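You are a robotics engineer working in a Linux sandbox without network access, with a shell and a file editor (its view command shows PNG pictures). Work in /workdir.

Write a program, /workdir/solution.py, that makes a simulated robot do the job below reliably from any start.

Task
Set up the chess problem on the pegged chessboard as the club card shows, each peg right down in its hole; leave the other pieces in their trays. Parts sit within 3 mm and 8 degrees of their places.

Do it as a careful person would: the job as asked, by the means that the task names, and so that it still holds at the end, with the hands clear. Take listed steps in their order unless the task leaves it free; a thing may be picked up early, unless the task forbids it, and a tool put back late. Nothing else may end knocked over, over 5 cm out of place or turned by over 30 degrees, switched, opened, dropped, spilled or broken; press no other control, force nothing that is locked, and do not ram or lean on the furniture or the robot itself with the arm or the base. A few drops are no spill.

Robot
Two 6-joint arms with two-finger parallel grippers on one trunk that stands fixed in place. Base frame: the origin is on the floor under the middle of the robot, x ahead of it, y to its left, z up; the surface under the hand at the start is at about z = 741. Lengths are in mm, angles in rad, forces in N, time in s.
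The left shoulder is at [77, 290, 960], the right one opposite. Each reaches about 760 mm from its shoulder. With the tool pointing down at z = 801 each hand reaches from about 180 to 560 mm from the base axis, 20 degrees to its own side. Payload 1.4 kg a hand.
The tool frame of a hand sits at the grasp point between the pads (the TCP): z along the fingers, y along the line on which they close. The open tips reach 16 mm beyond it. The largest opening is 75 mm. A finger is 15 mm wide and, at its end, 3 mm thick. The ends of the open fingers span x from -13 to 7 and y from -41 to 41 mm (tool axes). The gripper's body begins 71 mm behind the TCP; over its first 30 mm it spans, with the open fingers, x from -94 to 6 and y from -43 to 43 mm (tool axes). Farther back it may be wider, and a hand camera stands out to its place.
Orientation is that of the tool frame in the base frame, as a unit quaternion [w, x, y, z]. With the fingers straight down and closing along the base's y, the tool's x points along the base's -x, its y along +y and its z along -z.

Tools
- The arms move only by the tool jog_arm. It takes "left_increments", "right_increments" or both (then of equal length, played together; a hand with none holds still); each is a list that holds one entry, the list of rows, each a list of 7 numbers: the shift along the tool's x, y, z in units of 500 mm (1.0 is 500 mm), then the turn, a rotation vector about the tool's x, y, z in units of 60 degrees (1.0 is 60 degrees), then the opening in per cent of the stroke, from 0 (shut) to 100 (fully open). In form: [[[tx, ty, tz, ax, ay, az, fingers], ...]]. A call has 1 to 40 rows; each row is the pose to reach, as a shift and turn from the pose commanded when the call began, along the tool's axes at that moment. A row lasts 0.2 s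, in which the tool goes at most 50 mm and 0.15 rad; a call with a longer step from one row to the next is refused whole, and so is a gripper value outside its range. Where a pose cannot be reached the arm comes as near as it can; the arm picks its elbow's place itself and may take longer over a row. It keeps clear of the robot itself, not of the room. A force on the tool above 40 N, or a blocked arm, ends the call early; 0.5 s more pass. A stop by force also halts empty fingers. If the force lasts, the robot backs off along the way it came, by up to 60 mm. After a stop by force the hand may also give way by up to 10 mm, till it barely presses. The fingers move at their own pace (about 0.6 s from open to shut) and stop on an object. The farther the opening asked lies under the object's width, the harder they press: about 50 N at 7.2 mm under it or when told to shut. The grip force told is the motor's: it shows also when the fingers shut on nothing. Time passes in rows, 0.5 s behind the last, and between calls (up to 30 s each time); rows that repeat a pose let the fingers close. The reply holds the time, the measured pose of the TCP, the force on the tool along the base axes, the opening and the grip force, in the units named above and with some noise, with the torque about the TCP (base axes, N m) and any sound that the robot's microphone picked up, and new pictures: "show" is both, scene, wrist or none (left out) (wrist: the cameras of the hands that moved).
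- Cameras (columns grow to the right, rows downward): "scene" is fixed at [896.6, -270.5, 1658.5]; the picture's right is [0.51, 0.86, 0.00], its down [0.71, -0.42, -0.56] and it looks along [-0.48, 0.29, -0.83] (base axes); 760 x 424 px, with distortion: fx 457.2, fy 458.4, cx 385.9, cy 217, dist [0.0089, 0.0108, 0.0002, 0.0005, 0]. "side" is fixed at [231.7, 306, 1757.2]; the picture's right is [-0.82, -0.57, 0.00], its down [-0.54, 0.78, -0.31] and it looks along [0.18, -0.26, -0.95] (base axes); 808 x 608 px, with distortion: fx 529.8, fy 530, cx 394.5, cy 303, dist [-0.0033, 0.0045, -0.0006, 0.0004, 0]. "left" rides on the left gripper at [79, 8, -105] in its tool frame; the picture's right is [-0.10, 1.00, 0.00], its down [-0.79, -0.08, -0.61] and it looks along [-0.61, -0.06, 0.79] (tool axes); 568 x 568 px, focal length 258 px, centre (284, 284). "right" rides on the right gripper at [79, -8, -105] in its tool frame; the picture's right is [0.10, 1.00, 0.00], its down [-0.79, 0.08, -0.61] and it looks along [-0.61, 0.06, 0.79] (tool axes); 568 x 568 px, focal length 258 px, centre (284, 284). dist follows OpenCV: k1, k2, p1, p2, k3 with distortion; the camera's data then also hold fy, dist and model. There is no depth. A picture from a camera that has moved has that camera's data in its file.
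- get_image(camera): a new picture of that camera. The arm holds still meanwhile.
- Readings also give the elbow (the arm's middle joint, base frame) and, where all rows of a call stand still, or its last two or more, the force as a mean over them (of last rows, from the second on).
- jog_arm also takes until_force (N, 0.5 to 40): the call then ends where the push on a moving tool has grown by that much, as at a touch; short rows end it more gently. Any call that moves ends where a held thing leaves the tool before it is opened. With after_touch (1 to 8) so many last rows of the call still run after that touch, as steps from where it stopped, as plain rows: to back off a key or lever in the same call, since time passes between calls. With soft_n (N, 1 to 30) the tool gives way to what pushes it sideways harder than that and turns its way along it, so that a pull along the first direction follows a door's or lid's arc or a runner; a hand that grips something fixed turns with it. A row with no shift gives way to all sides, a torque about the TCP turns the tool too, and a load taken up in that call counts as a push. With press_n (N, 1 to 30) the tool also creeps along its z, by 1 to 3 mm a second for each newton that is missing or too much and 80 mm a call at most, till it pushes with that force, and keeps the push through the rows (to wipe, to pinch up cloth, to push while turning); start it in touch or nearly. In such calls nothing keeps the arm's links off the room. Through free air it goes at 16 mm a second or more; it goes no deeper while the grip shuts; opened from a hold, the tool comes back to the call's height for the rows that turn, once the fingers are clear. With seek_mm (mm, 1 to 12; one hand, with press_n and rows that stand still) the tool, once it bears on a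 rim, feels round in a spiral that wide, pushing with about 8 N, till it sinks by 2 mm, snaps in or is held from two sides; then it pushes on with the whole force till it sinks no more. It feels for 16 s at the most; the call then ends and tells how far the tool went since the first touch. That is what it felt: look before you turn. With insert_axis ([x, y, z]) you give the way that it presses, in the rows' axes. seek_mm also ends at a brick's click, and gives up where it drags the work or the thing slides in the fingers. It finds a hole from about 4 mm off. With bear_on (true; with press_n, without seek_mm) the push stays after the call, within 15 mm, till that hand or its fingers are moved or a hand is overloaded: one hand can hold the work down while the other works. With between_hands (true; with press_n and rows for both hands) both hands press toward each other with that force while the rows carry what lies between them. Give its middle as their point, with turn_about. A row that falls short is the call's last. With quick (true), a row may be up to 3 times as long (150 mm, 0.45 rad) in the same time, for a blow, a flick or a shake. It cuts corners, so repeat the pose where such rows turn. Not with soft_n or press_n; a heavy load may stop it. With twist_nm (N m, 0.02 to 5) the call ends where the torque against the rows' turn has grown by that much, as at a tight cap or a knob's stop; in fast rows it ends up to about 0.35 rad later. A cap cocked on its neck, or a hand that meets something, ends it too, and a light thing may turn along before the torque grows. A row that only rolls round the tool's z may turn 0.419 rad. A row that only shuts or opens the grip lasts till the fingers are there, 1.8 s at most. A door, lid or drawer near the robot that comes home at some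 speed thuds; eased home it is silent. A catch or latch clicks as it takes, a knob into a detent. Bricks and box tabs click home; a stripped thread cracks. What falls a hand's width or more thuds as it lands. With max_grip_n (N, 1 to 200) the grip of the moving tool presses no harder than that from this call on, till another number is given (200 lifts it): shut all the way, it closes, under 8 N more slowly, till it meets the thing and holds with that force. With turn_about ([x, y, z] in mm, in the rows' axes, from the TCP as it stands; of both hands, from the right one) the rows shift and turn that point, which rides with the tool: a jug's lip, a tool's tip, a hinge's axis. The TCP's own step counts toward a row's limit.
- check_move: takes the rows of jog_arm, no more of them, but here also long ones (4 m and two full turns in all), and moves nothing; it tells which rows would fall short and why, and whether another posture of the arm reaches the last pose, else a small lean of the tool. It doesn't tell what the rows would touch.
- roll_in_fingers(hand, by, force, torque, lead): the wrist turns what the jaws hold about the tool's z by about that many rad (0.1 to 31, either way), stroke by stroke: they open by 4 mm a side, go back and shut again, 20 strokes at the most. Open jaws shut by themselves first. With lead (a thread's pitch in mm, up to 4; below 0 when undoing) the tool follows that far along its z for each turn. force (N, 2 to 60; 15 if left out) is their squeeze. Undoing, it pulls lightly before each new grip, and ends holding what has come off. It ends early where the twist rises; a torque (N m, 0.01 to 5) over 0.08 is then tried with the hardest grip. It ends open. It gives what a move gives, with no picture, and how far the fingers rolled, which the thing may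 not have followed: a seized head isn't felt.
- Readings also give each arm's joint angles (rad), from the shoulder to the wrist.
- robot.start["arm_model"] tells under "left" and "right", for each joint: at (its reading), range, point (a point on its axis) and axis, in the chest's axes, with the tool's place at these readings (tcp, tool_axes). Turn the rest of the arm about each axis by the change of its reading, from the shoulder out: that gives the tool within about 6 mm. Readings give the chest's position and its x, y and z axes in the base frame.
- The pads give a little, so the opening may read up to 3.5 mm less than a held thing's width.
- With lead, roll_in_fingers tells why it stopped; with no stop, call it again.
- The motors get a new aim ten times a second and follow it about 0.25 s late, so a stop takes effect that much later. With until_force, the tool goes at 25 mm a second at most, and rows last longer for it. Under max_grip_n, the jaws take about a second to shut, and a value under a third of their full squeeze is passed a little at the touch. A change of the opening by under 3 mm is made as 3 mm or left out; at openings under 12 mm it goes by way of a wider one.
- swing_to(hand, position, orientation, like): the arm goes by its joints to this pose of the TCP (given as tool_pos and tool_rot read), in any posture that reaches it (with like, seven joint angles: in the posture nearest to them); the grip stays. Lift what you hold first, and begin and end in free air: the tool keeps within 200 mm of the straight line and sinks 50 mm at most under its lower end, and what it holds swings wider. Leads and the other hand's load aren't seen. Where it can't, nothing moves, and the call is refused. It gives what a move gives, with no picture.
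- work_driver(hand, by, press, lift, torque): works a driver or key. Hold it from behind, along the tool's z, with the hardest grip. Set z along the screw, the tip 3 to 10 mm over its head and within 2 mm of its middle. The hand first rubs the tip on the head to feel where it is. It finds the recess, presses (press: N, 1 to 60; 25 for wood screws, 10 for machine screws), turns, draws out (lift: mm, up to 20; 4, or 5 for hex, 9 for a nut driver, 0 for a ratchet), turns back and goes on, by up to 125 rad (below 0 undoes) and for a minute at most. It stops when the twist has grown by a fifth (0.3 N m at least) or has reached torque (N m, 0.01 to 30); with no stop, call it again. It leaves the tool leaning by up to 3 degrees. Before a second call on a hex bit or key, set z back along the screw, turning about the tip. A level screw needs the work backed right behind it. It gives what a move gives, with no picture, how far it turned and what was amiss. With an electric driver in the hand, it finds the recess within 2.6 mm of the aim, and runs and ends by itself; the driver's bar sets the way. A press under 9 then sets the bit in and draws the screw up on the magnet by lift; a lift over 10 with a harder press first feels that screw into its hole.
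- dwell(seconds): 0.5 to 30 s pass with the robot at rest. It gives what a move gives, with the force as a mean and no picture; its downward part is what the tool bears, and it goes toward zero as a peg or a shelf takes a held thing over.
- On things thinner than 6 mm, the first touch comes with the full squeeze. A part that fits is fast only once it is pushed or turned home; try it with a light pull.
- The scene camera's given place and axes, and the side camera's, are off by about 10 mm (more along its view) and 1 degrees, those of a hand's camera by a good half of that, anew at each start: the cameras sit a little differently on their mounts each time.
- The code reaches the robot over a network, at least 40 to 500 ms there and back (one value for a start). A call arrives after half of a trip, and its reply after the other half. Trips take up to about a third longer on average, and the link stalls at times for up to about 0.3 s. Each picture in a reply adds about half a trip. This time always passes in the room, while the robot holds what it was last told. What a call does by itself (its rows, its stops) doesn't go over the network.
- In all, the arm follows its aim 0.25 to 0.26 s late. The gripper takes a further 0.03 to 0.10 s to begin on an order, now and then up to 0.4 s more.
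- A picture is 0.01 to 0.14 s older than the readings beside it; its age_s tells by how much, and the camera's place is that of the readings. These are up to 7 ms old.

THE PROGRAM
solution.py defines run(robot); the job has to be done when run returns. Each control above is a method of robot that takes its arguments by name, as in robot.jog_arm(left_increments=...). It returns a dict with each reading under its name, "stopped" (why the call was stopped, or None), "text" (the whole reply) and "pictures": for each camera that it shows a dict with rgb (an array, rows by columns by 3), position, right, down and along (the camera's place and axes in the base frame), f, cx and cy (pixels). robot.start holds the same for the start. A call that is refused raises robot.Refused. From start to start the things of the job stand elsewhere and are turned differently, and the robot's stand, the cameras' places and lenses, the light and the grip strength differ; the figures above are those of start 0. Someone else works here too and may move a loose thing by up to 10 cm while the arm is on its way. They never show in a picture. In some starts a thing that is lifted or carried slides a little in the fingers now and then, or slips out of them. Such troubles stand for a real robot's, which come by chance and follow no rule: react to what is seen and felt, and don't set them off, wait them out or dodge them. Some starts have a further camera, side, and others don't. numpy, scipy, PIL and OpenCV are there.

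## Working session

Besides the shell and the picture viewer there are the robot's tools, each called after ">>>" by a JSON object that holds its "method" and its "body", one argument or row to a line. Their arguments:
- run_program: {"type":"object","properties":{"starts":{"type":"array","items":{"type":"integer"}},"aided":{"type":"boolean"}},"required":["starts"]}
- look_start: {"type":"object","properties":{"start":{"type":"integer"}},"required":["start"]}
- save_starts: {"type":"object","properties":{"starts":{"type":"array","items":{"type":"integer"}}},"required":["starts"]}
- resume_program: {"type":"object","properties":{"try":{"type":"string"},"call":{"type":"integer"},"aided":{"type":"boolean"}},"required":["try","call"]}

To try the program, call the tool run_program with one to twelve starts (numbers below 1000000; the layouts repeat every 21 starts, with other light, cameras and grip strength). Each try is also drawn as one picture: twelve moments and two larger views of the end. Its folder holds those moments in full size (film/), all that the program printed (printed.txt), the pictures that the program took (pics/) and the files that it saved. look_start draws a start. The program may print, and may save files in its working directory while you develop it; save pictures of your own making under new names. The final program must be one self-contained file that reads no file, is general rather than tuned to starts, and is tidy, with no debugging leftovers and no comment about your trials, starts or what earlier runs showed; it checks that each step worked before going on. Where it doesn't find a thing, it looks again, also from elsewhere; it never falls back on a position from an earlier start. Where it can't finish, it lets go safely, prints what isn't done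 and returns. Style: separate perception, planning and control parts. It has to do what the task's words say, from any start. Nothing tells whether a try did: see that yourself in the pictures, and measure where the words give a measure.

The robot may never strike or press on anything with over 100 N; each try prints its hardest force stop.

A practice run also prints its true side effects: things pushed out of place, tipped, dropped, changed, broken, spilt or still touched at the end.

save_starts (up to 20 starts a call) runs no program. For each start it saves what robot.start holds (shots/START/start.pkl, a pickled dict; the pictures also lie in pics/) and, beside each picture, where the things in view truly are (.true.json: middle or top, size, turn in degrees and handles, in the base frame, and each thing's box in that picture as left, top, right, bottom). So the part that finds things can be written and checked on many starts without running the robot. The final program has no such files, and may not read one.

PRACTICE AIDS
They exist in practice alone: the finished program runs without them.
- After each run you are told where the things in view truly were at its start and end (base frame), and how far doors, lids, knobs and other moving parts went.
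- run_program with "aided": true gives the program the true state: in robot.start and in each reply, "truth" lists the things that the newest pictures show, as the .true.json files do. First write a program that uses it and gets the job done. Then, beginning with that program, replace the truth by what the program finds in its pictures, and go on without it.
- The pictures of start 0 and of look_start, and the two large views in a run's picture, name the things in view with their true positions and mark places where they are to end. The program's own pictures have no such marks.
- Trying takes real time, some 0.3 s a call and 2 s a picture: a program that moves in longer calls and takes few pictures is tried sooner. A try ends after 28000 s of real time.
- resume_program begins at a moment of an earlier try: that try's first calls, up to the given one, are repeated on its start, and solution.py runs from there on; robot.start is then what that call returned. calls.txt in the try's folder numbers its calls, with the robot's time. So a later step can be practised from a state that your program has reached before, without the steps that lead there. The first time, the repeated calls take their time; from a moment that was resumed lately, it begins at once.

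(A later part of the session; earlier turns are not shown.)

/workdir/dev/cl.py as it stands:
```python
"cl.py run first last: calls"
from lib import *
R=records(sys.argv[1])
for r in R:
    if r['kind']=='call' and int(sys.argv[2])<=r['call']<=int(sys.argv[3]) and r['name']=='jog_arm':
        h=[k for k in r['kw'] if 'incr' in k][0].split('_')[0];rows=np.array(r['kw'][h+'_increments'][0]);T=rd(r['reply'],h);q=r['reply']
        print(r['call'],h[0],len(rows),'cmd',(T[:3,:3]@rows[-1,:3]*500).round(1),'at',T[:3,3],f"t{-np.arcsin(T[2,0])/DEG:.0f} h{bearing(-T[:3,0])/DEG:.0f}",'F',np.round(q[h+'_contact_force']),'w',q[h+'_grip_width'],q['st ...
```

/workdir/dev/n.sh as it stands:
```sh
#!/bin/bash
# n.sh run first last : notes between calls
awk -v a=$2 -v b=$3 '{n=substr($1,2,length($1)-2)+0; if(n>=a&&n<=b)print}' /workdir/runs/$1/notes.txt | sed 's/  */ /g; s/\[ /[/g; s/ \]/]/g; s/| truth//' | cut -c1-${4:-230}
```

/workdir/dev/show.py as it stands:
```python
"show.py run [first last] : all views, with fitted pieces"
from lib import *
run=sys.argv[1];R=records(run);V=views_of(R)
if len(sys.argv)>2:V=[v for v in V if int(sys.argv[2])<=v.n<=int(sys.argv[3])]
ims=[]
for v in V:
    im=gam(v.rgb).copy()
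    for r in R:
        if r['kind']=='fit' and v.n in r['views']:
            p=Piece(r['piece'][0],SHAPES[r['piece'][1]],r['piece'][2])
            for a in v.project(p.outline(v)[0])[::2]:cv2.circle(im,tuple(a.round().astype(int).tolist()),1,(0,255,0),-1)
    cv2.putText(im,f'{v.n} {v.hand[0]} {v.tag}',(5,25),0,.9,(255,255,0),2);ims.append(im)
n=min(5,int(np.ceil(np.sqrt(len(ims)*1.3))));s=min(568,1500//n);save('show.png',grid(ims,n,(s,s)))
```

```bash
cd /workdir/dev && export OMP_NUM_THREADS=1 OPENBLAS_NUM_THREADS=1; ./n.sh 023_start13 321 500 200; ./n.sh 023_start13 849 905 200
```

```text
[321] seated 0.71 black pawn [627.3 -139.8 772.7] tilt 0 head 0  d[0.7 1.1 0.7] tilt 0 @321
[321] ADVANCE h6 0 surprises 0 cpu 107
[327] PLAN T white knight [544.3 141.7 753.4] tilt 97 head -159  d[0.7 -0.5 0.4] tilt 97 @327 risk 5.8 left s 30 open 33 [536.1 139. 764.5] tilt 25 head 5 roll 2 skew -15 pad [2.3 -0. 12.] to [331.1 -
[329] aim 0.81 shift [0. -0. -0.] togo [2.1 3.7 -54.] lead [1. 0.8 1.]
[331] aim 0.78 shift [0.2 0. -0.] togo [-0. 4.1 -30.3] lead [0.3 1.6 -2.]
[334] aim 0.76 shift [-0. -0.1 0.1] togo [-0.1 -0.1 -6.6] lead [0.5 0.7 -6.2]
[335] aim 0.74 shift [-0.1 -0.1 0.1] togo [-0.1 -0.2 -6.6] lead [0.5 0.7 -6.2]
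[336] aim 0.72 shift [-0.1 -0.1 0.1] togo [-0.2 -0.1 -6.6] lead [0.5 0.7 -6.2]
[336] SETBACK the fingers don't get down to the white knight
[336] RECOVER the fingers don't get down to the white knight
[337] ADVANCE h6 1 surprises 0 cpu 146
[342] PLAN T white knight [544.2 141.7 753.5] tilt 97 head -159  d[0.7 -0.5 0.5] tilt 97 @342 risk 5.7 left s 24.4 open 61 [543.2 144.3 765.] tilt 24 head -69 roll 0 skew -83 pad [2.1 0. 11.6] to [331
[344] aim 0.75 shift [-0.1 0. -0.1] togo [0.5 -1.1 -57.] lead [0. -1. -1.6]
[346] aim 0.72 shift [0. -0. -0.1] togo [-0.7 -0.7 -25.9] lead [-0.4 -0.5 -2.]
[351] aim 0.57 shift [-0.1 -0.4 0.2] togo [0.1 -1.4 -3.5] lead [0.3 -0. -8.2]
[353] aim 0.58 shift [0. -0.5 0.2] togo [0.1 -1.6 -3.5] lead [0.3 -1.1 -8.]
[355] aim 0.59 shift [-0. -0.4 0.2] togo [0.2 -1.5 -3.5] lead [0.6 -2.1 -7.9]
[355] SETBACK the fingers don't get down to the white knight
[355] RECOVER the fingers don't get down to the white knight
[356] ADVANCE h6 2 surprises 0 cpu 163
[361] PLAN S white knight [544.3 141.7 753.5] tilt 97 head -159  d[0.8 -0.5 0.5] tilt 97 @361 risk 1.6 left s 35 open 0 [524.2 150.8 769.4] tilt 24 head 51 roll -0 skew 30 pad [10.1 -16. 14.3] to [8.1
[363] aim 0.72 shift [0.3 0.2 -0.2] togo [1.4 -1.1 -49.6] lead [0.9 0.4 0.4]
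[365] aim 0.68 shift [0.3 0.4 -0.2] togo [0.9 -0.2 -22.1] lead [1.6 0.2 -1.]
[371] aim 0.67 shift [-0.1 0.3 0.1] togo [1. 0.3 2.4] lead [0.9 0.3 1.4]
[373] aim 0.64 shift [-0.4 -0.2 0.2] togo [-0.4 0.2 0.5] lead [0.7 0.6 1.5]
[377] locate l aim True [-1.8 4.8 -0.6 0. 0.1 -0.5]
[377] ADVANCE h6 3 surprises 0 cpu 188
[379] locate l examine True [-0.6 4.9 0.8 -0.2 0.2 -0.]
[381] locate l examine True [-0.7 4.5 2.1 -0.4 0.4 -0.3]
[381] LOSE examine white knight [544.3 141.7 753.5] tilt 97 head -159  d[-16.3 -0.7 0.5] tilt 97 @381
[381] found white knight [560.8 142.6 754.6] tilt 96 head -143  d[0.2 0.2 1.6] tilt 97 @381
[381] ADVANCE h6 4 surprises 0 cpu 191
[385] PLAN H white knight [560.6 142.6 754.3] tilt 97 head -143  d[-0. 0.2 1.3] tilt 97 @385 risk 5.4 left s 35 open 44 [550.6 134.9 765.3] tilt -24 head -127 roll 2 skew -15 pad [-3.2 -0. 12.] to [51
[387] aim 0.31/0.68 shift [-0.1 -0.1 -0.3] togo [3.8 -2.9 -59.2] lead [-0.4 -0. -0.8]
[389] aim 0.73 shift [0.2 0.2 0.1] togo [1.8 0.1 -26.4] lead [0.6 0.2 -1.6]
[395] aim 0.70 shift [0.1 0.3 -0.2] togo [-1.3 3.5 -5.2] lead [-4.9 0.2 -12.5]
[398] aim 0.69 shift [0.2 0.3 -0.2] togo [-1.1 3.3 -4.4] lead [-7.7 5. -11.8]
[401] aim 0.70 shift [0.1 0.3 -0.2] togo [-1.4 3. -3.6] lead [-9.5 8.6 -14.3]
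[401] SETBACK the fingers don't get down to the white knight
[401] RECOVER the fingers don't get down to the white knight
[402] ADVANCE h6 5 surprises 0 cpu 210
[407] PLAN T white knight [560.2 142.6 754.1] tilt 96 head -143  d[0.7 -0.7 1.1] tilt 97 @407 risk 5.6 left s 35 open 44 [548.8 133.1 764.4] tilt 32 head 53 roll -2 skew 15 pad [2.3 0. 12.] to [331.1 
[409] aim 0.65 shift [-0.2 1.3 -0.4] togo [-0.2 1. -56.] lead [-0.2 1.1 -0.4]
[411] aim 0.68 shift [-0.8 0.1 -0.4] togo [1.9 -1.5 -26.3] lead [1.3 0.9 -1.3]
[417] locate l aim False [0. 0. 0. 0. 0. 0.]
[417] aim 0.62 shift [-0.5 1.1 -1.] togo [-2.2 2.5 -1.3] lead [-7. 4.6 -5.7]
[420] locate l aim False [0. 0. 0. 0. 0. 0.]
[420] aim 0.62 shift [-1.5 0.7 -0.9] togo [-2.4 1.2 -1.3] lead [-9.8 7.2 -8.3]
[423] locate l aim False [0. 0. 0. 0. 0. 0.]
[423] aim 0.62 shift [-1.6 1.8 -1.5] togo [-1.7 2.2 -1.8] lead [-13.1 9. -10.6]
[424] SETBACK the white knight isn't in the fingers
[424] RECOVER the white knight isn't in the fingers
[424] LOSE aim white knight [564.6 145.1 757.3] tilt 98 head -127  d[-32.3 6.1 4.3] tilt 97 @424
[425] ADVANCE h6 6 surprises 0 cpu 228
[433] found white knight [596.7 138.6 752.9] tilt 96 head 175  d[-0.2 -0.4 -0.1] tilt 97 @433
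[433] ADVANCE h6 7 surprises 0 cpu 230
[437] PLAN S white knight [596.5 138.7 752.9] tilt 96 head 175  d[-0.5 -0.2 -0.1] tilt 97 @437 risk 1.2 left s 20.5 open 0 [593.9 151.8 765.5] tilt 32 head 10 roll -0 skew 15 pad [3. -14.3 12.5] to [-
[439] aim 0.72 shift [0.3 -0.2 0.] togo [2.3 0.4 -52.6] lead [2.3 1. 1.2]
[441] aim 0.80 shift [0.8 -0.1 -0.1] togo [-0.5 -0.7 -26.8] lead [1. -1. -2.1]
[447] aim 0.70 shift [0.2 -0. 0.5] togo [-0.3 -0.7 1.5] lead [1.6 -0.7 -0.9]
[450] aim 0.71 shift [0.3 -0. 0.4] togo [-1.1 -0.5 1.7] lead [-1.8 0.4 -0.2]
[454] ADVANCE h6 8 surprises 0 cpu 263
[458] PLAN S white knight [600.4 140. 752.8] tilt 96 head 177  d[0.5 -0.2 -0.2] tilt 97 @458 risk 1.3 left s 20.5 open 0 [597.3 155.8 765.4] tilt 32 head -3 roll -0 skew 0 pad [-0.2 -15.6 14.5] to [-1
[460] aim 0.73/0.77 shift [-0. -0.1 0.2] togo [1. -3.6 -54.4] lead [0.7 -1.5 -1.3]
[462] aim 0.76 shift [-0. -0. 0.4] togo [0.6 -0.2 -23.5] lead [1.2 -0.8 -1.8]
[466] aim 0.74 shift [0.5 -0.1 0.5] togo [0.3 0. 0.8] lead [1.4 -1.1 -1.4]
[470] ADVANCE h6 9 surprises 0 cpu 292
[474] LOSE examine white knight [600.4 140. 752.8] tilt 96 head 177  d[-1.4 -0.9 -0.2] tilt 97 @474
[474] found white knight [598.2 130.3 755.8] tilt 96 head 172  d[-3.5 -10.5 2.8] tilt 97 @474
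[474] ADVANCE h6 10 surprises 0 cpu 296
[478] PLAN T white knight [598.5 130.1 755.] tilt 96 head 172  d[-3.3 -10.8 2.] tilt 97 @478 risk 4.8 left s 30 open 37 [588.7 131.4 764.] tilt 28 head -8 roll 0 skew -0 pad [0.8 -0. 10.5] to [331.1 -
[480] aim 0.28/0.29/0.74 shift [0.1 -0.7 -0.5] togo [0.2 0.7 -60.7] lead [-0.7 0.6 -2.]
[482] aim 0.76 shift [0. -0.8 -0.7] togo [1.6 -0. -27.8] lead [0.8 0.1 -2.8]
[485] aim 0.75 shift [0. -1. -1.3] togo [-0.6 -0.5 -13.2] lead [1.3 -0.9 -10.4]
[486] aim 0.76 shift [0.2 -1. -1.4] togo [-0.4 -0.5 -13.4] lead [1.3 -0.9 -10.4]
[487] aim 0.76 shift [0.1 -1. -1.2] togo [-0.5 -0.5 -13.3] lead [1.3 -0.9 -10.4]
[487] SETBACK the fingers don't get down to the white knight
[487] RECOVER the fingers don't get down to the white knight
[488] ADVANCE h6 11 surprises 0 cpu 315
[492] PLAN T white knight [598.6 130.1 755.4] tilt 96 head 172  d[-3.2 -10.7 2.4] tilt 97 @492 risk 5.4 left s 30 open 37 [588.8 131.4 764.4] tilt 28 head -8 roll 0 skew 0 pad [0.8 0. 10.5] to [331.1 
[494] aim 0.77 shift [-0.1 -0.7 -0.5] togo [2.1 -0.7 -58.7] lead [1.6 -0.5 -1.4]
[496] aim 0.81 shift [-0.1 -0.8 -0.9] togo [-1. -0.3 -28.5] lead [0.6 -0.7 -3.]
[499] aim 0.75 shift [-0.3 -1.2 -1.5] togo [-0.4 -0.6 -12.8] lead [0.8 -1.4 -11.3]
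[500] locate l aim True [1.4 11.6 0.1 0.3 0.4 0.9]
[500] LOSE aim white knight [598.6 130.1 755.4] tilt 96 head 172  d[-3.2 -10.7 2.4] tilt 97 @500
[500] SETBACK things round the white knight aren't where they were
[500] RECOVER 0.31/0.41 things round the white knight aren't where they were
[849] found black knight [582.9 -447.7 770.8] tilt 1 head -0  d[-0.1 -0.2 -1.2] tilt 0 @849
[849] found black queen [512.9 -387.9 776.8] tilt 0 head -7  d[0.4 -0.6 -1.2] tilt 0 @849
[849] ADVANCE h6 0 surprises 0 cpu 521
[854] PLAN S white knight [599.8 128.9 752.9] tilt 96 head 172  d[0.3 -0.1 -0.1] tilt 97 @854 risk 1.3 left s 20.5 open 0 [597.8 142.1 765.5] tilt 32 head 7 roll 0 skew 15 pad [3. -14.3 12.5] to [-3.1
[856] aim 0.76 shift [-0. -0.2 0.1] togo [2.5 1.7 -54.2] lead [0.5 -0.4 -0.9]
[858] aim 0.76 shift [0.5 -0.2 -0.1] togo [1.2 1.6 -25.4] lead [0.8 -0.1 -2.1]
[862] aim 0.73 shift [0.2 -0. 0.2] togo [-0.1 -0. -0.2] lead [1.2 -0.5 -1.9]
[866] ADVANCE h6 1 surprises 0 cpu 541
[870] LOSE examine white knight [599.8 128.9 752.9] tilt 96 head 172  d[-1.8 1.5 -0.1] tilt 97 @870
[870] found white knight [598.6 118.9 755.] tilt 96 head 172  d[-3. -8.5 2.] tilt 97 @870
[870] ADVANCE h6 2 surprises 0 cpu 544
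[874] PLAN T white knight [598.4 118.9 755.1] tilt 96 head 172  d[-3.2 -8.6 2.1] tilt 97 @874 risk 4.9 left s 30 open 37 [588.7 120.2 764.1] tilt 28 head -8 roll 0 skew 0 pad [0.8 0. 10.5] to [331. -9
[876] aim 0.32/0.30/0.75 shift [-0.4 -0.7 -0.7] togo [0.4 -2. -58.4] lead [1. -1.2 -1.1]
[878] aim 0.72 shift [-0.1 -1.2 -1.1] togo [-0.7 -1.5 -29.4] lead [0.6 -1. -2.7]
[884] aim 0.70 shift [0.2 -1.1 -1.5] togo [0.9 0.7 -1.4] lead [0.2 -1. -2.4]
[886] aim 0.72 shift [0. -0.9 -1.5] togo [0.1 0.9 -1.4] lead [-0. -1. -3.3]
[890] held 0.74/0.77 open 20.9 pivot [1.8 2.6 11.4] gamma -66 out -12 dtip [2. 9.1 1.5] tilt 93  d[-9. -4.4 0.5] tilt 95 @890
[892] locate l lay False [0. 0. 0. 0. 0. 0.]
[898] laid white knight [332.6 -101.2 760.5] tilt 101 head 118  d[-261.2 -224.5 -16.5] tilt 101 @898
[898] ADVANCE h6 3 surprises 0 cpu 556
[903] locate r examine False [0. 0. 0. 0. 0. 0.]
[903] LOSE examine white knight [332.6 -101.2 760.5] tilt 101 head 118  d[-261.2 -224.5 -16.5] tilt 101 @903
[903] ADVANCE h6 4 surprises 2 cpu 559
```

```bash
cd /workdir/dev && export OMP_NUM_THREADS=1 OPENBLAS_NUM_THREADS=1; python3 show.py 023_start13 868 900; python3 cl.py 023_start13 876 898
```

```text
877 l 7 cmd [  0.4  -1.7 -31. ] at [602.5 111.2 785.5] t29 h-7 F [-0.  0.  1.] w 37.3 
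879 l 3 cmd [-0.6 -1.3 -4.8] at [602.3 110.7 780.2] t29 h-7 F [-1.  0.  2.] w 37.3 
880 l 2 cmd [-0.6 -1.  -0. ] at [601.5 108.8 778.1] t29 h-8 F [-6.  3.  1.] w 37.3 
881 l 2 cmd [0.  0.8 1.9] at [601.6 109.3 778.6] t29 h-7 F [ 3. -1. -0.] w 37.3 
882 l 7 cmd [ -0.    0.4 -21.5] at [601.5 110.  760.6] t29 h-7 F [-0.  0.  1.] w 37.3 
883 l 3 cmd [ 0. -0. -4.] at [601.6 109.9 756.7] t29 h-7 F [-4.  1.  3.] w 37.3 
885 l 2 cmd [ 0.8  0.7 -1.3] at [602.4 110.4 756.1] t29 h-7 F [-6.  1.  4.] w 37.3 
887 l 3 cmd [0. 0. 0.] at [603.3 108.7 756.8] t29 h-6 F [ 2. -1.  5.] w 20.9 
888 l 6 cmd [ 0.3  0.1 19.8] at [599.5 110.3 766.5] t28 h-6 F [ 5. -3. -4.] w 20.8 
889 l 4 cmd [ 0.3  0.  14. ] at [597.9 110.5 779.4] t27 h-6 F [-4.  2. -4.] w 20.9 
891 l 15 cmd [-293.7  168.    31. ] at [318.3 -69.8 802.5] t25 h-71 F [ 2. -2. -2.] w 20.5 
893 l 9 cmd [ -0.3  -8.6 -44.4] at [319.5 -86.6 769.6] t29 h-73 F [-2.  3. 14.] w 16.6 
894 l 5 cmd [-1.9  9.  -0.5] at [320.9 -84.8 771.3] t31 h-74 F [-2. -1. 11.] w 16.5 
895 l 4 cmd [-3.   7.3 -0.6] at [321.  -83.7 772.2] t32 h-74 F [ 0. -3.  9.] w 16.5 
896 l 7 cmd [ -2.4   4.7 -16.4] at [319.  -83.5 764. ] t34 h-75 F [-4.  2. 21.] w 16.5 
897 l 3 cmd [0. 0. 0.] at [314.5 -84.4 764.1] t34 h-74 F [-5.  1. 22.] w 28.1 
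898 l 14 cmd [ 0.2  0.3 60.4] at [309.4 -59.3 804.6] t28 h-74 F [ 0.  0. -2.] w 28.5 
```

View /workdir/dev/v/show.png

```text
The path /workdir/dev/v/show.png does not exist. Please provide a valid path.
```

```bash
cd /workdir/dev && grep -n "def save" -A3 lib.py; ls /workdir/v | head -5
```

```text
a.png
ev.png
ev1.png
fit.png
map.png
```

View /workdir/v/show.png

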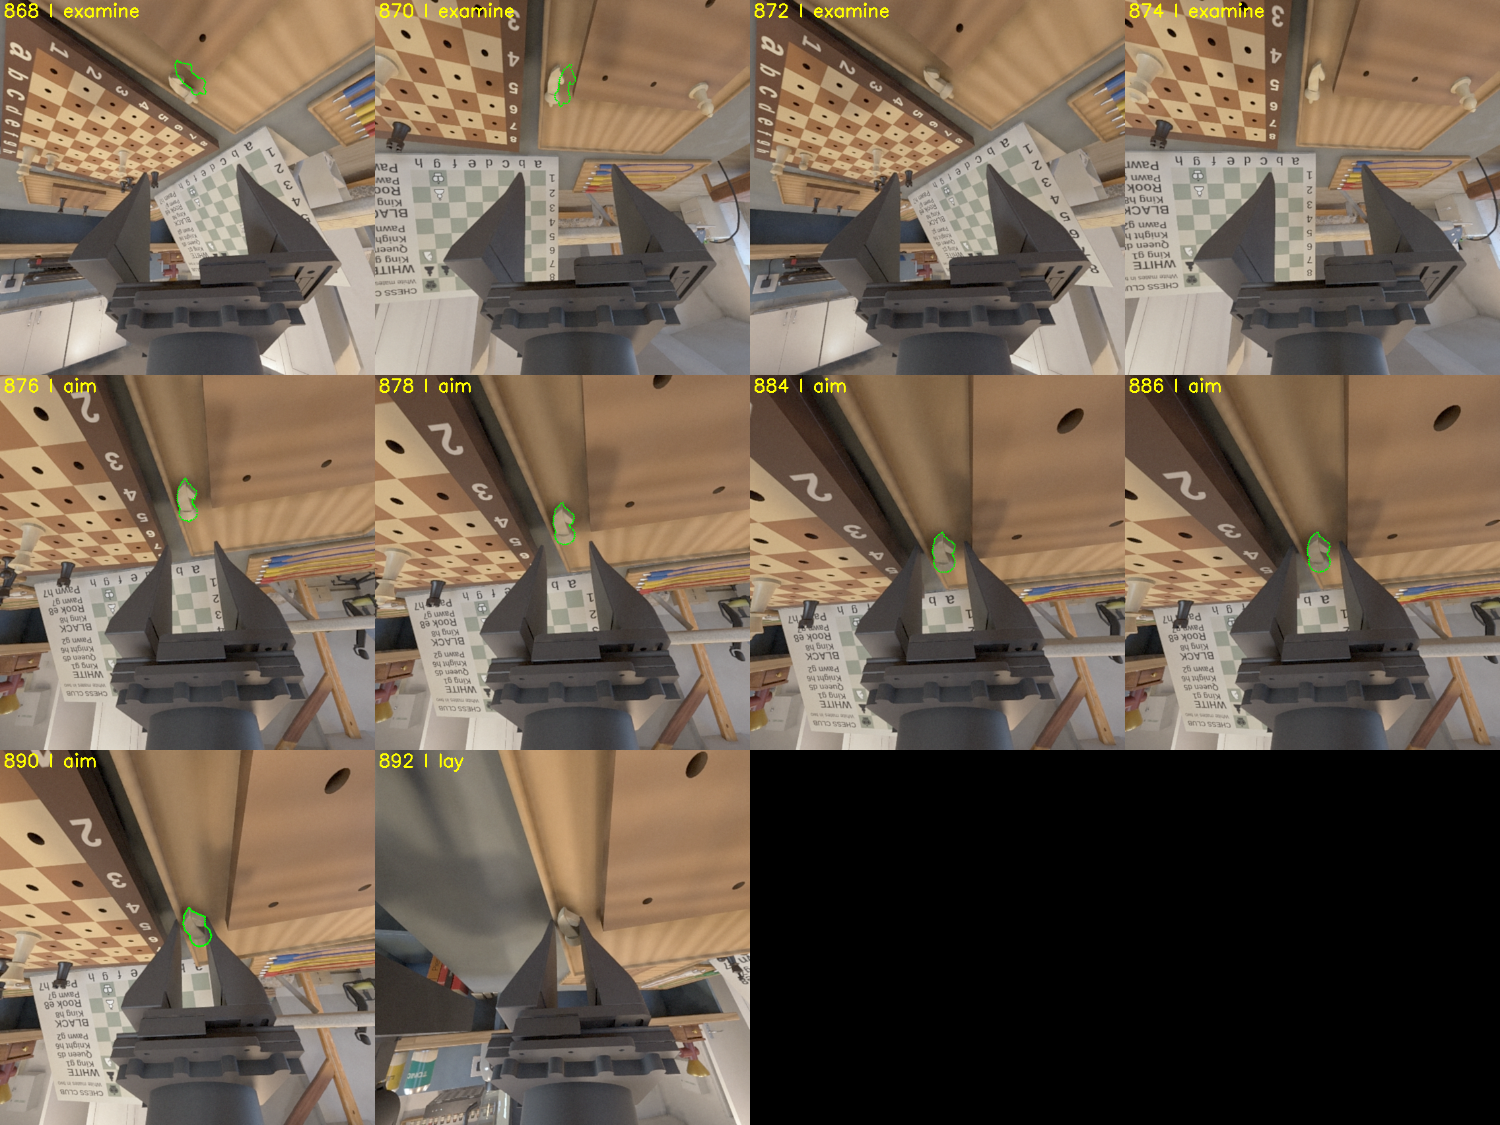

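```bash
cd /workdir && cat src/d_furniture.py; grep -n "class ArmErrors" -A62 src/c_camera.py
```

```text
# ======================================================================================
# Perception: the board and the trays.
# ======================================================================================

def checker_crossings(image, valid, radius, least_contrast):
    """The (row, column) places where four squares of a checker pattern meet, strongest first."""
    span = np.arange(-radius - 1, radius + 2)
    offsets = span[:, None] + 1j * span[None]
    ring = np.exp(-(np.abs(offsets) - radius)**2)

    def harmonic(order):
        kernel = ring * np.exp(1j * order * np.angle(offsets)) / ring.sum()
        return np.hypot(cv2.filter2D(image, -1, kernel.real), cv2.filter2D(image, -1, kernel.imag))

    response = (harmonic(2) - 1.5 * harmonic(1)) * ndimage.binary_erosion(valid, iterations=radius)
    response = cv2.GaussianBlur(response, (0, 0), 0.7)
    peaks = np.argwhere((response == ndimage.maximum_filter(response, 2 * radius + 1))
                        & (response > least_contrast / 6))
    return peaks[np.argsort(-response[tuple(peaks.T)])].astype(float)


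def warp(homography, points):
    return cv2.perspectiveTransform(np.asarray(points, float).reshape(-1, 1, 2), homography).reshape(np.shape(points))


def grow_grid(crossings, pitch):
    """The largest regular grid of about that pitch among points: its places and grid numbers."""
    best = np.zeros((0, 2)), np.zeros((0, 2))
    for seed in crossings[:30]:
        steps = [step for step in crossings - seed if 0.72 * pitch < norm(step) < 1.28 * pitch]
        pairs = [(a, b) for a in steps for b in steps if a[0] * b[1] - a[1] * b[0] > 0.9 * norm(a) * norm(b)]
        if not pairs:
            continue
        mapping = np.linalg.inv(np.vstack([np.c_[pairs[0][0], pairs[0][1], seed], UP]))
        for extent in (1, 2, 3, 4, 6, 6):
            numbers = warp(mapping, crossings)
            fits = (norm(numbers - np.round(numbers)) < 0.18) & (np.abs(numbers).max(1) < extent + 0.5)
            mapping = cv2.findHomography(crossings[fits], np.round(numbers[fits]))[0] if fits.sum() > 5 else None
            if mapping is None:
                break
        if mapping is not None and fits.sum() > len(best[0]):
            best = crossings[fits], np.round(numbers[fits])
    return best


def inner_corners(crossings, pitch):
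    """The inner corners of a chessboard among crossings and, if enough of them are there to tell
    which they are, their grid numbers from 0 to 6."""
    places, numbers = grow_grid(crossings, pitch)
    windows = np.abs(numbers - lattice(range(-6, 7), range(-6, 7))[:, None, :2]).max(-1) <= 3
    second, first = windows[np.argsort(windows.sum(1))[-2:]]
    if first.sum() < max(30, second.sum() + 2):
        return places[first], None
    return places[first], numbers[first] - numbers[first].min(0)


def camera_from_points(view, points, pixels):
    """The camera's pose in the frame of some coplanar points that it sees."""
    _, turn, shift = cv2.solvePnP(points, (pixels - view.centre) / view.focal, np.eye(3), None,
                                  flags=cv2.SOLVEPNP_SQPNP)
    return inverse(pose(rotation(turn.ravel()), shift.ravel()))


def set_level(frame):
    return pose(about(UP, bearing(frame[:3, 0])), [*frame[:2, 3], TABLE])


class Board:
    """The chessboard: x runs from file a to file h, y from rank 1 to rank 8."""

    def __init__(self, frame):
        self.frame = frame

    @property
    def away(self):
        """The direction along the board's edges that leads away from the robot."""
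        return max(DICE @ self.frame[:3, :3].T, key=lambda way: way[0])

    @property
    def marks(self):
        return out_of(self.frame, lattice(*[np.arange(-3, 4) * SQUARE] * 2, [BOARD_TOP]))

    def hole(self, square):
        file, rank = ord(square[0]) - ord("a"), int(square[1]) - 1
        return out_of(self.frame, [(file - 3.5) * SQUARE, (rank - 3.5) * SQUARE, BOARD_TOP])

    @staticmethod
    def search(view):
        """The board's frame if the picture shows enough of it, else None."""
        xs, ys, top = np.arange(200, 900, 2.0), np.arange(-500, 600, 2.0), TABLE + BOARD_TOP
        crossings = checker_crossings(*view.from_above(np.log(view.grey + 10), xs, ys, top), 4, 0.36)
        places, numbers = inner_corners(crossings, SQUARE / 2)
        if numbers is None:
            return None
        places = np.c_[xs[0] + 2 * places[:, 0], ys[0] + 2 * places[:, 1], np.full(len(places), top)]
        points = np.c_[(numbers - 3) * SQUARE, np.full(len(places), BOARD_TOP)]
        frame = view.camera @ inverse(camera_from_points(view, points, view.project(places)))
        turns = [frame @ pose(about(UP, k * np.pi / 2)) for k in range(4)]
        diagonal = [[k + 9, k, BOARD_TOP] for k in (np.arange(8) - 3.5) * SQUARE]
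        shades = [np.median(sample(view.grey, view.project(out_of(turn, diagonal)))) for turn in turns[:2]]
        turns = turns[int(np.argmin(shades))::2]
        lettering = [Board._lettering(view, turn) / max(shades) for turn in turns]
        if not np.all(np.isfinite(lettering)) or abs(lettering[0] - lettering[1]) < 0.15:
            return None
        return turns[int(np.argmax(lettering))]

    @staticmethod
    def _lettering(view, frame):
        """How much light print the two borders that should bear the letters and numbers show."""
        strip = lattice(np.arange(-110, 111), np.arange(-134, -125), [BOARD_TOP])
        points = out_of(frame, np.vstack([strip, strip[:, [1, 0, 2]]]))
        shades = sample(view.grey, view.project(points))[view.shows(points)]
        return np.ptp(np.percentile(shades, [40, 94])) if len(shades) > len(points) / 3 else np.nan

    def sight(self, view, reach):
        """Finds the squares' corners within reach mm of where the view's pose expects them."""
        half = 12 + int(2 * min(reach, 12))
        span = np.arange(-half, half + 1) / 2
        patch = lattice(span, span).reshape(len(span), len(span), 3)
        ramp = np.clip(np.arange(-12, 13) / 2, -1, 1)
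        template = np.outer(ramp, ramp).astype(np.float32)
        points, pixels, strays = [], [], 0
        for i, j in itertools.product(range(-4, 5), repeat=2):
            corner = np.array([i * SQUARE, j * SQUARE, BOARD_TOP])
            place = out_of(self.frame, corner)
            if not view.shows(place + lattice([-4, 4], [-4, 4])).all() or unit(view.eye - place)[2] < 0.17:
                continue
            image = sample(view.grey, view.project(out_of(self.frame, corner + patch)))
            match = cv2.matchTemplate(image, template * (1 if (i + j) % 2 else -1), cv2.TM_CCOEFF_NORMED)
            row, column = np.unravel_index(match.argmax(), match.shape)
            if match[row, column] < 0.9:
                continue
            if max(abs(i), abs(j)) == 4:
                strays += 1
                continue
            found = cv2.cornerSubPix(cv2.GaussianBlur(image, (0, 0), 1.2), np.float32([[column + 12, row + 12]]),
                                     (8, 8), (-1, -1), (3, 15, 0.02))[0]
            points.append(place)
            pixels.append(view.project(out_of(self.frame, corner + [*(found[::-1] - half) / 2, 0])))
        return Sighting.of_points(*(([], []) if strays > 1 else (points, pixels)), 0.25)


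def rectangle(middle, half, height=0.0):
    """The corners of a level rectangle, anticlockwise."""
    return np.c_[middle + half * np.array([[-1, -1], [1, -1], [1, 1], [-1, 1]]), np.full(4, height)]


def behind_box(eye, points, low, high):
    """Which points a box hides from an eye; all in the box's frame."""
    way = eye - points
    way = np.where(np.abs(way) < 1e-6, 1e-6, way)
    a, b = (low - points) / way, (high - points) / way
    return np.maximum(np.minimum(a, b).max(-1), 0) < np.minimum(np.maximum(a, b).min(-1), 1)


class Tray:
    """A shallow wooden tray with a rack of six holes."""

    def __init__(self, frame):
        self.frame = frame

    @property
    def marks(self):
        rim = rectangle(0, TRAY_HALF, RIM_TOP)
        return out_of(self.frame, np.vstack([RACK_HOLES, RACK_HOLES, line_points(rim, np.roll(rim, 1, 0), 60.0)[0]]))

    @classmethod
    def search(cls, views, board):
        """The trays, two at the most, that the pictures show beside the board."""
        step, half = 5.0, 46
        xs, ys = np.arange(100, 1000, step), board.frame[1, 3] + np.arange(-750, 750, step)
        off_board = np.abs(into(board.frame, lattice(xs, ys))[:, :2]).max(1).reshape(len(xs), -1) - BOARD_HALF
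        total, count = np.zeros((2, len(xs), len(ys)))
        for view in views:
            image, valid = view.from_above(cv2.GaussianBlur(view.colour, (0, 0), 1), xs, ys, TABLE + TRAY_FLOOR)
            valid &= off_board > 12
            warmth = np.log((image[..., 0] + 8) / (image[..., 2] + 8))
            plain = np.percentile(warmth[valid & (off_board < 60)], 30)
            total += np.clip((warmth - plain - 0.2) / 0.08, -1, 1) * valid
            count += valid
        evidence = (total / np.maximum(count, 1)).astype(np.float32)
        span, headings, matches = np.arange(-half, half + 1) * step, np.arange(0, 180, 2) * DEG, []
        for heading in headings:
            beyond = (np.abs(lattice(span, span) @ about(UP, heading))[:, :2] - TRAY_HALF).max(1)
            inner, outer = beyond < 0, (beyond > 0) & (beyond < 22)
            template = (inner / inner.sum() - outer / outer.sum()).reshape(len(span), -1) / 2
            matches.append(cv2.matchTemplate(evidence, template.astype(np.float32), cv2.TM_CCORR))
        matches, trays = np.array(matches), []
        while len(trays) < 2 and matches.max() > 0.45:
            best, row, column = np.unravel_index(matches.argmax(), matches.shape)
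            apart = np.abs(np.indices(matches.shape[1:]).T - [row, column]).max(-1).T
            crosswise, guesses = np.cos(2 * (headings - headings[best])) < 0, []
            for turns in (~crosswise, crosswise):
                turn, row, column = np.unravel_index(np.argmax(matches * (apart < 14) * turns[:, None, None]), matches.shape)
                frames = [pose(about(UP, headings[turn] + flip), [xs[row + half], ys[column + half], TABLE])
                          for flip in (0, np.pi)]
                guesses.append(cls(min(frames, key=lambda frame: cls._rack_hue(views, frame))))
            agreements = [guess.fit(views) for guess in guesses]
            if max(agreements) > 0.5:
                trays.append(guesses[np.argmax(agreements)])
            matches[:, apart < half] = 0
        return trays

    @staticmethod
    def _rack_hue(views, frame):
        """Green over red where the rack should be; the rack's wood is redder than the floor's."""
        strip = out_of(frame, lattice(np.arange(-70, 71, 4), np.arange(-80, -49, 4), [RACK_TOP]))
        colours = np.vstack([sample(view.colour, view.project(strip))[view.shows(strip)] for view in views]) + 1
        return np.median(colours[:, 1] / colours[:, 0]) if len(colours) else 1.0

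    def fit(self, views):
        """Shifts and turns the tray onto its edges in pictures of known pose; tells how well it fits."""
        for reach in (14, 8, 5, 2, 2):
            sightings = [self.sight(view, reach) for view in views]
            rows = np.vstack([twist_rows(s.points, view.sensitivity(s.points, s.normals), self.frame[:3, 3])
                              for view, s in zip(views, sightings)]) * [1, 1, 0, 0, 0, 1]
            miss = np.concatenate([s.misses(view) for view, s in zip(views, sightings)])
            weight = np.concatenate([s.weights for s in sightings]) / (1 + (3 * miss / reach)**2)
            self.frame = twisted(self.frame, np.linalg.solve(rows.T @ (rows * weight[:, None]) + 1e-2 * np.eye(6),
                                                             rows.T @ (weight * miss)))
        agreeing = np.concatenate([s.agreeing(view) for view, s in zip(views, sightings)])
        return agreeing.sum() / max(len(agreeing), 200)

    def hides(self, eye, points, margin=0.0):
        """Which points lie behind the rack or the rim."""
        eye, points = into(self.frame, eye), into(self.frame, points)
        hidden = np.zeros(points.shape[:-1], bool)
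        for low, high in TRAY_BOXES[1:]:
            hidden |= behind_box(eye, points, low - margin, high + margin)
        return hidden

    def _outline(self, view, middle, half, foot, top):
        """Points and tangents along a box's outline: the foot of its near sides, else their top."""
        corners = rectangle(middle, half)
        ahead = unit(np.roll(corners, -1, 0) - corners)
        points, tangents, _ = line_points(corners + 8 * ahead, np.roll(corners, -1, 0) - 8 * ahead, 6.0)
        near = np.sum(np.cross(tangents, UP) * (into(self.frame, view.eye) - points), 1) > 0
        points[:, 2] = np.where(near, foot, top)
        return out_of(self.frame, points), tangents @ self.frame[:3, :3].T, near

    def sight(self, view, reach):
        """Finds the tray's outline, the rack's edges and its empty holes within about reach mm."""
        around = out_of(self.frame, line_points(rectangle(0, TRAY_HALF + 14),
                                                np.roll(rectangle(0, TRAY_HALF + 14), 1, 0), 10.0)[0])
        table = sample(view.colour, view.project(around[view.shows(around)])) + 1
        cast = np.percentile(table[:, 0] / table[:, 2], 30) if len(table) else 1.0
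        wood = np.maximum(view.colour[..., 0] - np.float32(cast) * view.colour[..., 2], -3)
        points, tangents, _ = self._outline(view, 0, TRAY_HALF, 3.0, RIM_TOP)
        sighting = self._sight_edges(view, wood, points, tangents, reach, 1.2)
        sighting += self._sight_holes(view, min(reach, 20))
        if reach <= 5:
            points, tangents, near = self._outline(view, RACK_MIDDLE, RACK_HALF, RACK_TOP - 0.4, RACK_TOP)
            sighting += self._sight_edges(view, view.grey, points[near], tangents[near], reach, 1.2)
        return sighting

    def _sight_edges(self, view, image, points, tangents, reach, accuracy):
        keep = view.shows(points) & ~self.hides(view.eye, points, -0.5) & (unit(view.eye - points)[:, 2] > 0.3)
        points = points[keep]
        pixels, normals, sensitivity = view.edge_geometry(points, tangents[keep])
        scale = np.median(norm(sensitivity)) if len(points) else 1.0
        miss, rise = find_steps(cv2.GaussianBlur(image, (0, 0), 0.9), pixels, normals, max(2.0, reach * scale))
        pixels = pixels + miss[:, None] * normals
        weights = np.clip((rise - 3) / 10, 0, 1) * (sample(view.unmasked, pixels) > 0)
        return Sighting(points, pixels, normals, weights / accuracy**2)

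    def _sight_holes(self, view, reach):
        half = 11 + int(2 * reach)
        span = np.arange(-half, half + 1) / 2
        patch = lattice(span, span).reshape(len(span), len(span), 3)
        disc = np.arange(-11, 12) / 2
        template = np.clip(np.hypot(disc[:, None], disc) - HOLE_RADIUS + 0.5, 0, 1).astype(np.float32)
        points, pixels = [], []
        for hole in out_of(self.frame, RACK_HOLES):
            if not view.shows(hole + lattice([-5, 5], [-5, 5])).all():
                continue
            match = cv2.matchTemplate(sample(view.grey, view.project(hole + patch)), template, cv2.TM_CCOEFF_NORMED)
            if match.max() > 0.82:
                middle = np.array(ndimage.center_of_mass(np.maximum(match - match.max() + 0.12, 0)))
                points.append(hole)
                pixels.append(view.project(hole + [*(middle + 11 - half) / 2, 0]))
        return Sighting.of_points(points, pixels, 0.4)


def is_missing(view, landmark):
    """Tells if a registered view has a plain sight of a landmark's place, and doesn't show it there."""
    rays = view.eye - landmark.marks
    in_sight = view.shows(landmark.marks) & (unit(rays)[:, 2] > 0.35) & (norm(rays) < 400)
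    return in_sight.sum() > 15 and landmark not in view.located


def register(view, landmarks, doubt):
    """Corrects the view's pose by the board or trays, chiefly the first of them, and notes which of
    them fit. Returns the tool pose that the picture alone tells and its covariance, or None."""
    expected, best, most, view.located = view.tool, None, 0, []
    for reaches in ((6, 4, 2), (14, 8, 5, 3, 2), (28, 14, 8, 5, 3, 2)):
        view.tool = expected
        for reach in reaches:
            sightings = [landmark.sight(view, reach) for landmark in landmarks]
            sighting = sum((replace(further, weights=0.1 * further.weights) for further in sightings[1:]), sightings[0])
            information, pull = adjust_view(view, sighting, expected, doubt * reaches[0] / 2, 0.6 * reach)
        counts = np.array([sighting.agreeing(view).sum() for sighting in sightings])
        shares = counts / [len(sighting.points) + 1 for sighting in sightings]
        counts *= shares > 0.58
        if counts.sum() > 9 and counts[0] + 0.1 * counts.sum() > most:
            best, most = (view.tool, information, pull), counts[0] + 0.1 * counts.sum() + 3
            view.located = list(itertools.compress(landmarks, counts))
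            if counts[0] > 24 and shares[0] > 0.82:
                break
    if best is None:
        view.tool = expected
        return None
    view.tool, information, pull = best
    covariance = np.linalg.inv(information + np.diag(np.array([50.0] * 3 + [0.2] * 3)**-2))
    return twisted(view.tool, covariance @ pull), covariance
146:class ArmErrors:
147-    """How a tool truly lies beside its reading: a Gaussian process over the arm's postures,
148-    which learns from every picture that shows the board or a tray."""
149-
150-    SMOOTH = np.array([6.0] * 3 + [1.2 * DEG] * 3)**2
151-    LOCAL = np.array([1.0] * 3 + [0.2 * DEG] * 3)**2
152-    PLAY = np.array([0.5] * 3 + [0.1 * DEG] * 3)**2
153-    JOINT_OFFSET = 2.5 * DEG
154-    MEMORY = 110
155-
156-    def __init__(self, hand):
157-        self.hand, self.readings, self.errors, self.noises = hand, [], [], []
158-        self.known = self.factor = self.weights = None
159-
160-    def _describe(self, readings):
161-        readings = readings.reshape(-1, 4, 4)
162-        places, axes, _ = arm_chain(self.hand, joints_for(self.hand, readings)[0])
163-        effects = np.concatenate([np.cross(axes, readings[:, None, :3, 3] - places), axes], -1)
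164-        where = np.c_[readings[:, :3, 3] / 450, readings[:, :3, 2] / 1.8, readings[:, :3, 0] / 3.5]
165-        return where, effects.transpose(0, 2, 1).reshape(-1, 6) * self.JOINT_OFFSET
166-
167-    def _covariance(self, a, b):
168-        apart = np.sum((a[0][:, None] - b[0][None])**2, -1)
169-        return (a[1] @ b[1].T + np.kron(np.exp(-apart / 2), np.diag(self.SMOOTH))
170-                + np.kron(np.exp(-8 * apart), np.diag(self.LOCAL)))
171-
172-    def learn(self, reading, tool, noise):
173-        if len(self.readings) == self.MEMORY:
174-            apart = norm(self.known[0][:, None] - self.known[0][None]) + 1e3 * np.tri(self.MEMORY)
175-            for record in (self.readings, self.errors, self.noises):
176-                del record[apart.min(1).argmin()]
177-        self.readings.append(reading)
178-        self.errors.append(twist_between(reading, tool))
179-        self.noises.append(noise + np.diag(self.PLAY))
180-        self.known = self._describe(np.array(self.readings))
181-        covariance = self._covariance(self.known, self.known)
182-        for k, block in enumerate(self.noises):
183-            covariance[6 * k:6 * k + 6, 6 * k:6 * k + 6] += block
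184-        self.factor = cho_factor(covariance)
185-        self.weights = cho_solve(self.factor, np.ravel(self.errors))
186-
187-    def error(self, readings):
188-        if not self.readings:
189-            return np.zeros(readings.shape[:-2] + (6,))
190-        where, effects = self._describe(readings)
191-        apart = np.sum((where[:, None] - self.known[0][None])**2, -1)
192-        weights = self.weights.reshape(-1, 6)
193-        error = ((effects @ (self.known[1].T @ self.weights)).reshape(-1, 6)
194-                 + np.exp(-apart / 2) @ weights * self.SMOOTH + np.exp(-8 * apart) @ weights * self.LOCAL
195-                 + np.exp(-20 * apart[:, -1:]) * weights[-1] * self.PLAY)
196-        return error.reshape(readings.shape[:-2] + (6,))
197-
198-    def doubt(self, reading):
199-        here = self._describe(reading)
200-        covariance = self._covariance(here, here) + np.diag(self.PLAY)
201-        if self.readings:
202-            shared = self._covariance(here, self.known)
203-            covariance -= shared @ cho_solve(self.factor, shared.T)
204-        return covariance
205-
206-    def true_pose(self, reading):
207-        return twisted(reading, self.error(reading))
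208-
```

```bash
cd /workdir/dev && cat hook.py lib.py rp.py
```

```text
# ---- development hooks ----
import pickle as _pk, time as _time, traceback as _tb
np.set_printoptions(precision=1, suppress=True, linewidth=200)
_LOG = None; _TXT = None; TRUTH = {}; _N = [0]; _PENDING = []
def note(*a):
    print(f'[{_N[0]}]', *a, file=_TXT, flush=True)
def record(kind, **d):
    _pk.dump(dict(kind=kind, call=_N[0], **d), _LOG); _LOG.flush()
def flush_views():
    while _PENDING:
        v = _PENDING.pop(0)
        record('view', n=v.n, rgb=v.rgb, f=v.focal, hand=v.hand, reading=v.reading, opening=v.opening, tool=v.tool, mount=v.mount,
               located=bool(v.located), tag=v.tag, truth=v.truth, mask=np.packbits(v.unmasked>0) if 'unmasked' in vars(v) else None)
class Proxy:
    def __init__(s, robot):
        global _LOG, _TXT
        _LOG = open('log.pk', 'wb'); _TXT = open('notes.txt', 'w'); _N[0] = 0; TRUTH.clear(); del _PENDING[:]
        s.r = robot; s.start = robot.start; s.Refused = robot.Refused; s.seen(robot.start); s.last = robot.start
    def seen(s, r):
        for t in r.get('truth') or []:
            k = t['name']
            if k == 'black pegged pawn':
                both = [u for u in r['truth'] if u['name'] == k]
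                ks = [k + '0', k + '1']
                d = [norm(np.subtract(TRUTH[x]['centre'], t['centre'])) if x in TRUTH else 15 for x in ks]
                k = ks[[u is t for u in both].index(True)] if len(both) == 2 else ks[int(np.argmin(d))]
            TRUTH[k] = dict(t, call=_N[0])
    def __getattr__(s, name):
        def call(**kw):
            if len(_PENDING) > 12: flush_views()
            r = getattr(s.r, name)(**kw); _N[0] += 1; s.seen(r); s.last = r
            record('call', name=name, kw=kw, reply={k: v for k, v in r.items() if k != 'pictures'})
            return r
        return call
TAG = ['']
_look = Arm.look
def _look2(s):
    v = _look(s); v.n = _N[0]; v.tag = TAG[0]; v.truth = s.robot.last.get('truth'); _PENDING.append(v); return v
Arm.look = _look2
def true_frame(t):
    return pose(about(UP, t['yaw'] * DEG), [*t['centre'][:2], t['foot_top_z'][0]])
def to_world(scene, centre):
    "truth point -> my world, through the nearest landmark"
    names = [n for n in ('pegged chessboard', 'white chessmen tray', 'black chessmen tray') if n in TRUTH]
    n = min(names, key=lambda n: norm(np.subtract(TRUTH[n]['centre'], centre)))
    F = scene.board.frame if 'board' in n else sorted(scene.trays, key=lambda t: t.frame[1, 3])['white' in n].frame
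    return out_of(F @ inverse(true_frame(TRUTH[n])), centre)
def snapshot(c, name, **extra):
    flush_views(); S = c.scene
    st = dict(board=S.board.frame, trays=[t.frame for t in S.trays], pieces=[(p.colour, p.shape.kind, p.frame) for p in S.pieces], truth=dict(TRUTH), extra=extra, n=_N[0],
              arms={h: dict(command=a.command, aim=a.aim, reading=a.reading, opening=a.opening, mount=a.eye.mount, given=a.eye.given_mount,
                            err={k: v for k, v in vars(a.eye.errors).items()}) for h, a in c.arms.items()})
    _pk.dump(st, open(f'state_{name}.pk', 'wb'))
def restore(robot, path, cls=None):
    st = _pk.load(open('/workdir/runs/' + path + '.pk', 'rb')); cls = cls or Crew; c = cls.__new__(cls); S = c.scene = Scene()
    S.board = Board(st['board']); S.trays = [Tray(f) for f in st['trays']]; S.pieces = [Piece(a, SHAPES[k], f) for a, k, f in st['pieces']]
    TRUTH.update(st['truth']); c.arms = {}; _N[0] = st['n']
    for h, d in st['arms'].items():
        a = c.arms[h] = Arm.__new__(Arm); a.robot = robot; a.hand = h
        a.command, a.aim, a.reading, a.opening = d['command'], d['aim'], d['reading'], d['opening']; a.force = np.zeros(3)
        e = a.eye = Eye.__new__(Eye); e.hand = h; e.mount = d['mount']; e.given_mount = d['given']; e.errors = ArmErrors(h); vars(e.errors).update(d['err'])
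    record('scene', board=S.board.frame, trays=[t.frame for t in S.trays])
    return c, st['extra']
import glob,pickle,time,sys,os
for _f in sorted(glob.glob('/workdir/src/[a-z]_*.py')): exec(compile(open(_f).read(),_f,'exec'))
from common import load,truth,save,grid
np.set_printoptions(precision=2,suppress=True,linewidth=200)
def rd(l,h):
    T=tool_at(h,np.delete(np.array(l[h+'_joint angles'],float),2));T[:3,3]=l[h+'_tool_pos'];return T
def mkview(l,h,mount=None,err=None):
    p=l['pictures'][h];T=rd(l,h)
    if mount is None: mount=inverse(T)@pose(rotation(turn_of(np.array([p['right'],p['down'],p['along']]).T)),p['position'])
    return View(p,h,T,l[h+'_grip_width'],T if err is None else err.true_pose(T),mount)
def records(run):
    out=[]
    with open(f'/workdir/runs/{run}/log.pk','rb') as f:
        while True:
            try: out.append(pickle.load(f))
            except (EOFError,pickle.UnpicklingError): return out
def views_of(R):
    V=[]
    for r in R:
        if r['kind']=='view':
            v=View(dict(rgb=r['rgb'],f=r['f'],cx=r['rgb'].shape[1]/2,cy=r['rgb'].shape[0]/2),r['hand'],r['reading'],r['opening'],r['tool'],r['mount'])
            if r.get('mask') is not None:v.unmasked=np.unpackbits(r['mask']).reshape(v.rgb.shape[:2])
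            v.tag=r['tag'];v.n=r['n'];v.located=r['located'];v.truth=r['truth'];V.append(v)
    return V
def scene_of(R):
    r=[r for r in R if r['kind']=='scene'][0];S=Scene();S.board=Board(r['board']);S.trays=sorted([Tray(f) for f in r['trays']],key=lambda t:t.frame[1,3]);return S
def true_frame(t): return pose(about(UP, t['yaw'] * DEG), [*t['centre'][:2], t['foot_top_z'][0]])
def furniture_truth(R):
    T={}
    for r in R:
        for t in (r.get('reply') or {}).get('truth') or []:
            if 'chessboard' in t['name'] or 'chessmen' in t['name']:T.setdefault(t['name'],t)
    return T
def to_world(scene,T,centre):
    names = [n for n in ('pegged chessboard', 'white chessmen tray', 'black chessmen tray') if n in T]
    n = min(names, key=lambda n: norm(np.subtract(T[n]['centre'], centre)))
    F = scene.board.frame if 'board' in n else scene.trays['white' in n].frame
    return out_of(F @ inverse(true_frame(T[n])), centre)
def gam(im,g=.7): return (255*(np.clip(im,0,255)/255)**g).astype('u1')
def crop(v,c,pieces=(),half=45,size=200,ev=None):
    u=v.project(c);h=half*v.focal/max(into(v.camera,c)[2],30);z=size/2/h;M=np.array([[z,0,size/2-z*u[0]],[0,z,size/2-z*u[1]]])
    src=gam(v.rgb) if ev is None else np.dstack([(127+127*v.evidence[ev]).astype('u1')]*3)
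    im=cv2.warpAffine(src,M,(size,size),flags=cv2.INTER_CUBIC)
    for p in pieces:
        for a in v.project(p.outline(v)[0])*z+M[:,2]:cv2.circle(im,tuple(a.round().astype(int).tolist()),0,(0,255,0) if ev is None else (255,0,0),-1)
    return im
class _NoRobot:
    class Refused(Exception):pass
def state(path):
    st=pickle.load(open('/workdir/runs/'+path+'.pk','rb'));c=Crew.__new__(Crew);S=c.scene=Scene()
    S.board=Board(st['board']);S.trays=[Tray(f) for f in st['trays']];S.pieces=[Piece(a,SHAPES[k],f) for a,k,f in st['pieces']];c.arms={};S.problem=st['extra']['problem'];S.failed_poses=st['extra'].get('failed',[])
    for h,d in st['arms'].items():
        a=c.arms[h]=Arm.__new__(Arm);a.robot=_NoRobot();a.hand=h
        a.command,a.aim,a.reading,a.opening=d['command'],d['aim'],d['reading'],d['opening']
        e=a.eye=Eye.__new__(Eye);e.hand=h;e.mount=d['mount'];e.given_mount=d['given'];e.errors=ArmErrors(h);vars(e.errors).update(d['err'])
    return c,st
"rp.py run: replay localisation"
from lib import *
def replay(run):
    R=records(run);V=views_of(R);E={};out=[];SC=[r for r in R if r['kind']=='scene']
    for v in V:
        if len(SC)>1 and v.tag=='over' and v.n>SC[0]['call']:break
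        S=scene_of(R)
        if v.hand not in E:e=E[v.hand]=Eye.__new__(Eye);e.hand=v.hand;e.errors=ArmErrors(v.hand);e.mount=v.mount
        e=E[v.hand];old=v.tool;was=bool(v.located)
        if v.tag=='over':
            if was:e.locate(v,[S.board])
            continue
        v.tool=T=e.errors.true_pose(v.reading);c=v.camera
        p=v.tool[:3,3] if v.opening<74 else c[:3,3]+(v.tool[:3,2]+.25*-v.tool[:3,0])*230
        L=S.landmarks_near(p);e.locate(v,L)
        M=S.marks();M=M[norm(level(M-L[0].frame[:3,3]))<(130 if L[0] is S.board else 203)];k=(v.shows(M)&(unit(v.eye-M)[:,2]>.35)&(norm(v.eye-M)<400)).sum()
        vars(v).pop('colour',0);vars(v).pop('grey',0)
        out.append((v.n,v.tag,was,bool(v.located),L[0] in v.located,L[0] is S.board,k,norm((v.tool-old)[:3,3]),norm((v.tool-T)[:3,3])))
    return R,S,V,out
if __name__=='__main__':
  for run in sys.argv[1:]:
    R,S,V,o=replay(run)
    print(run,len(o),'unlocated',sum(not a[2] for a in o),'->',sum(not a[3] for a in o),'| primary unfit with marks: board',sorted(int(a[6]) for a in o if a[5] and not a[4])[-6:],'tray',sorted((int(a[6]),a[0]) for a in o if not a[5] and not a[4])[-5:],'| jumps',[(a[0],round(a[8])) for a in o if a[8]>5 and a[0]>56])
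```

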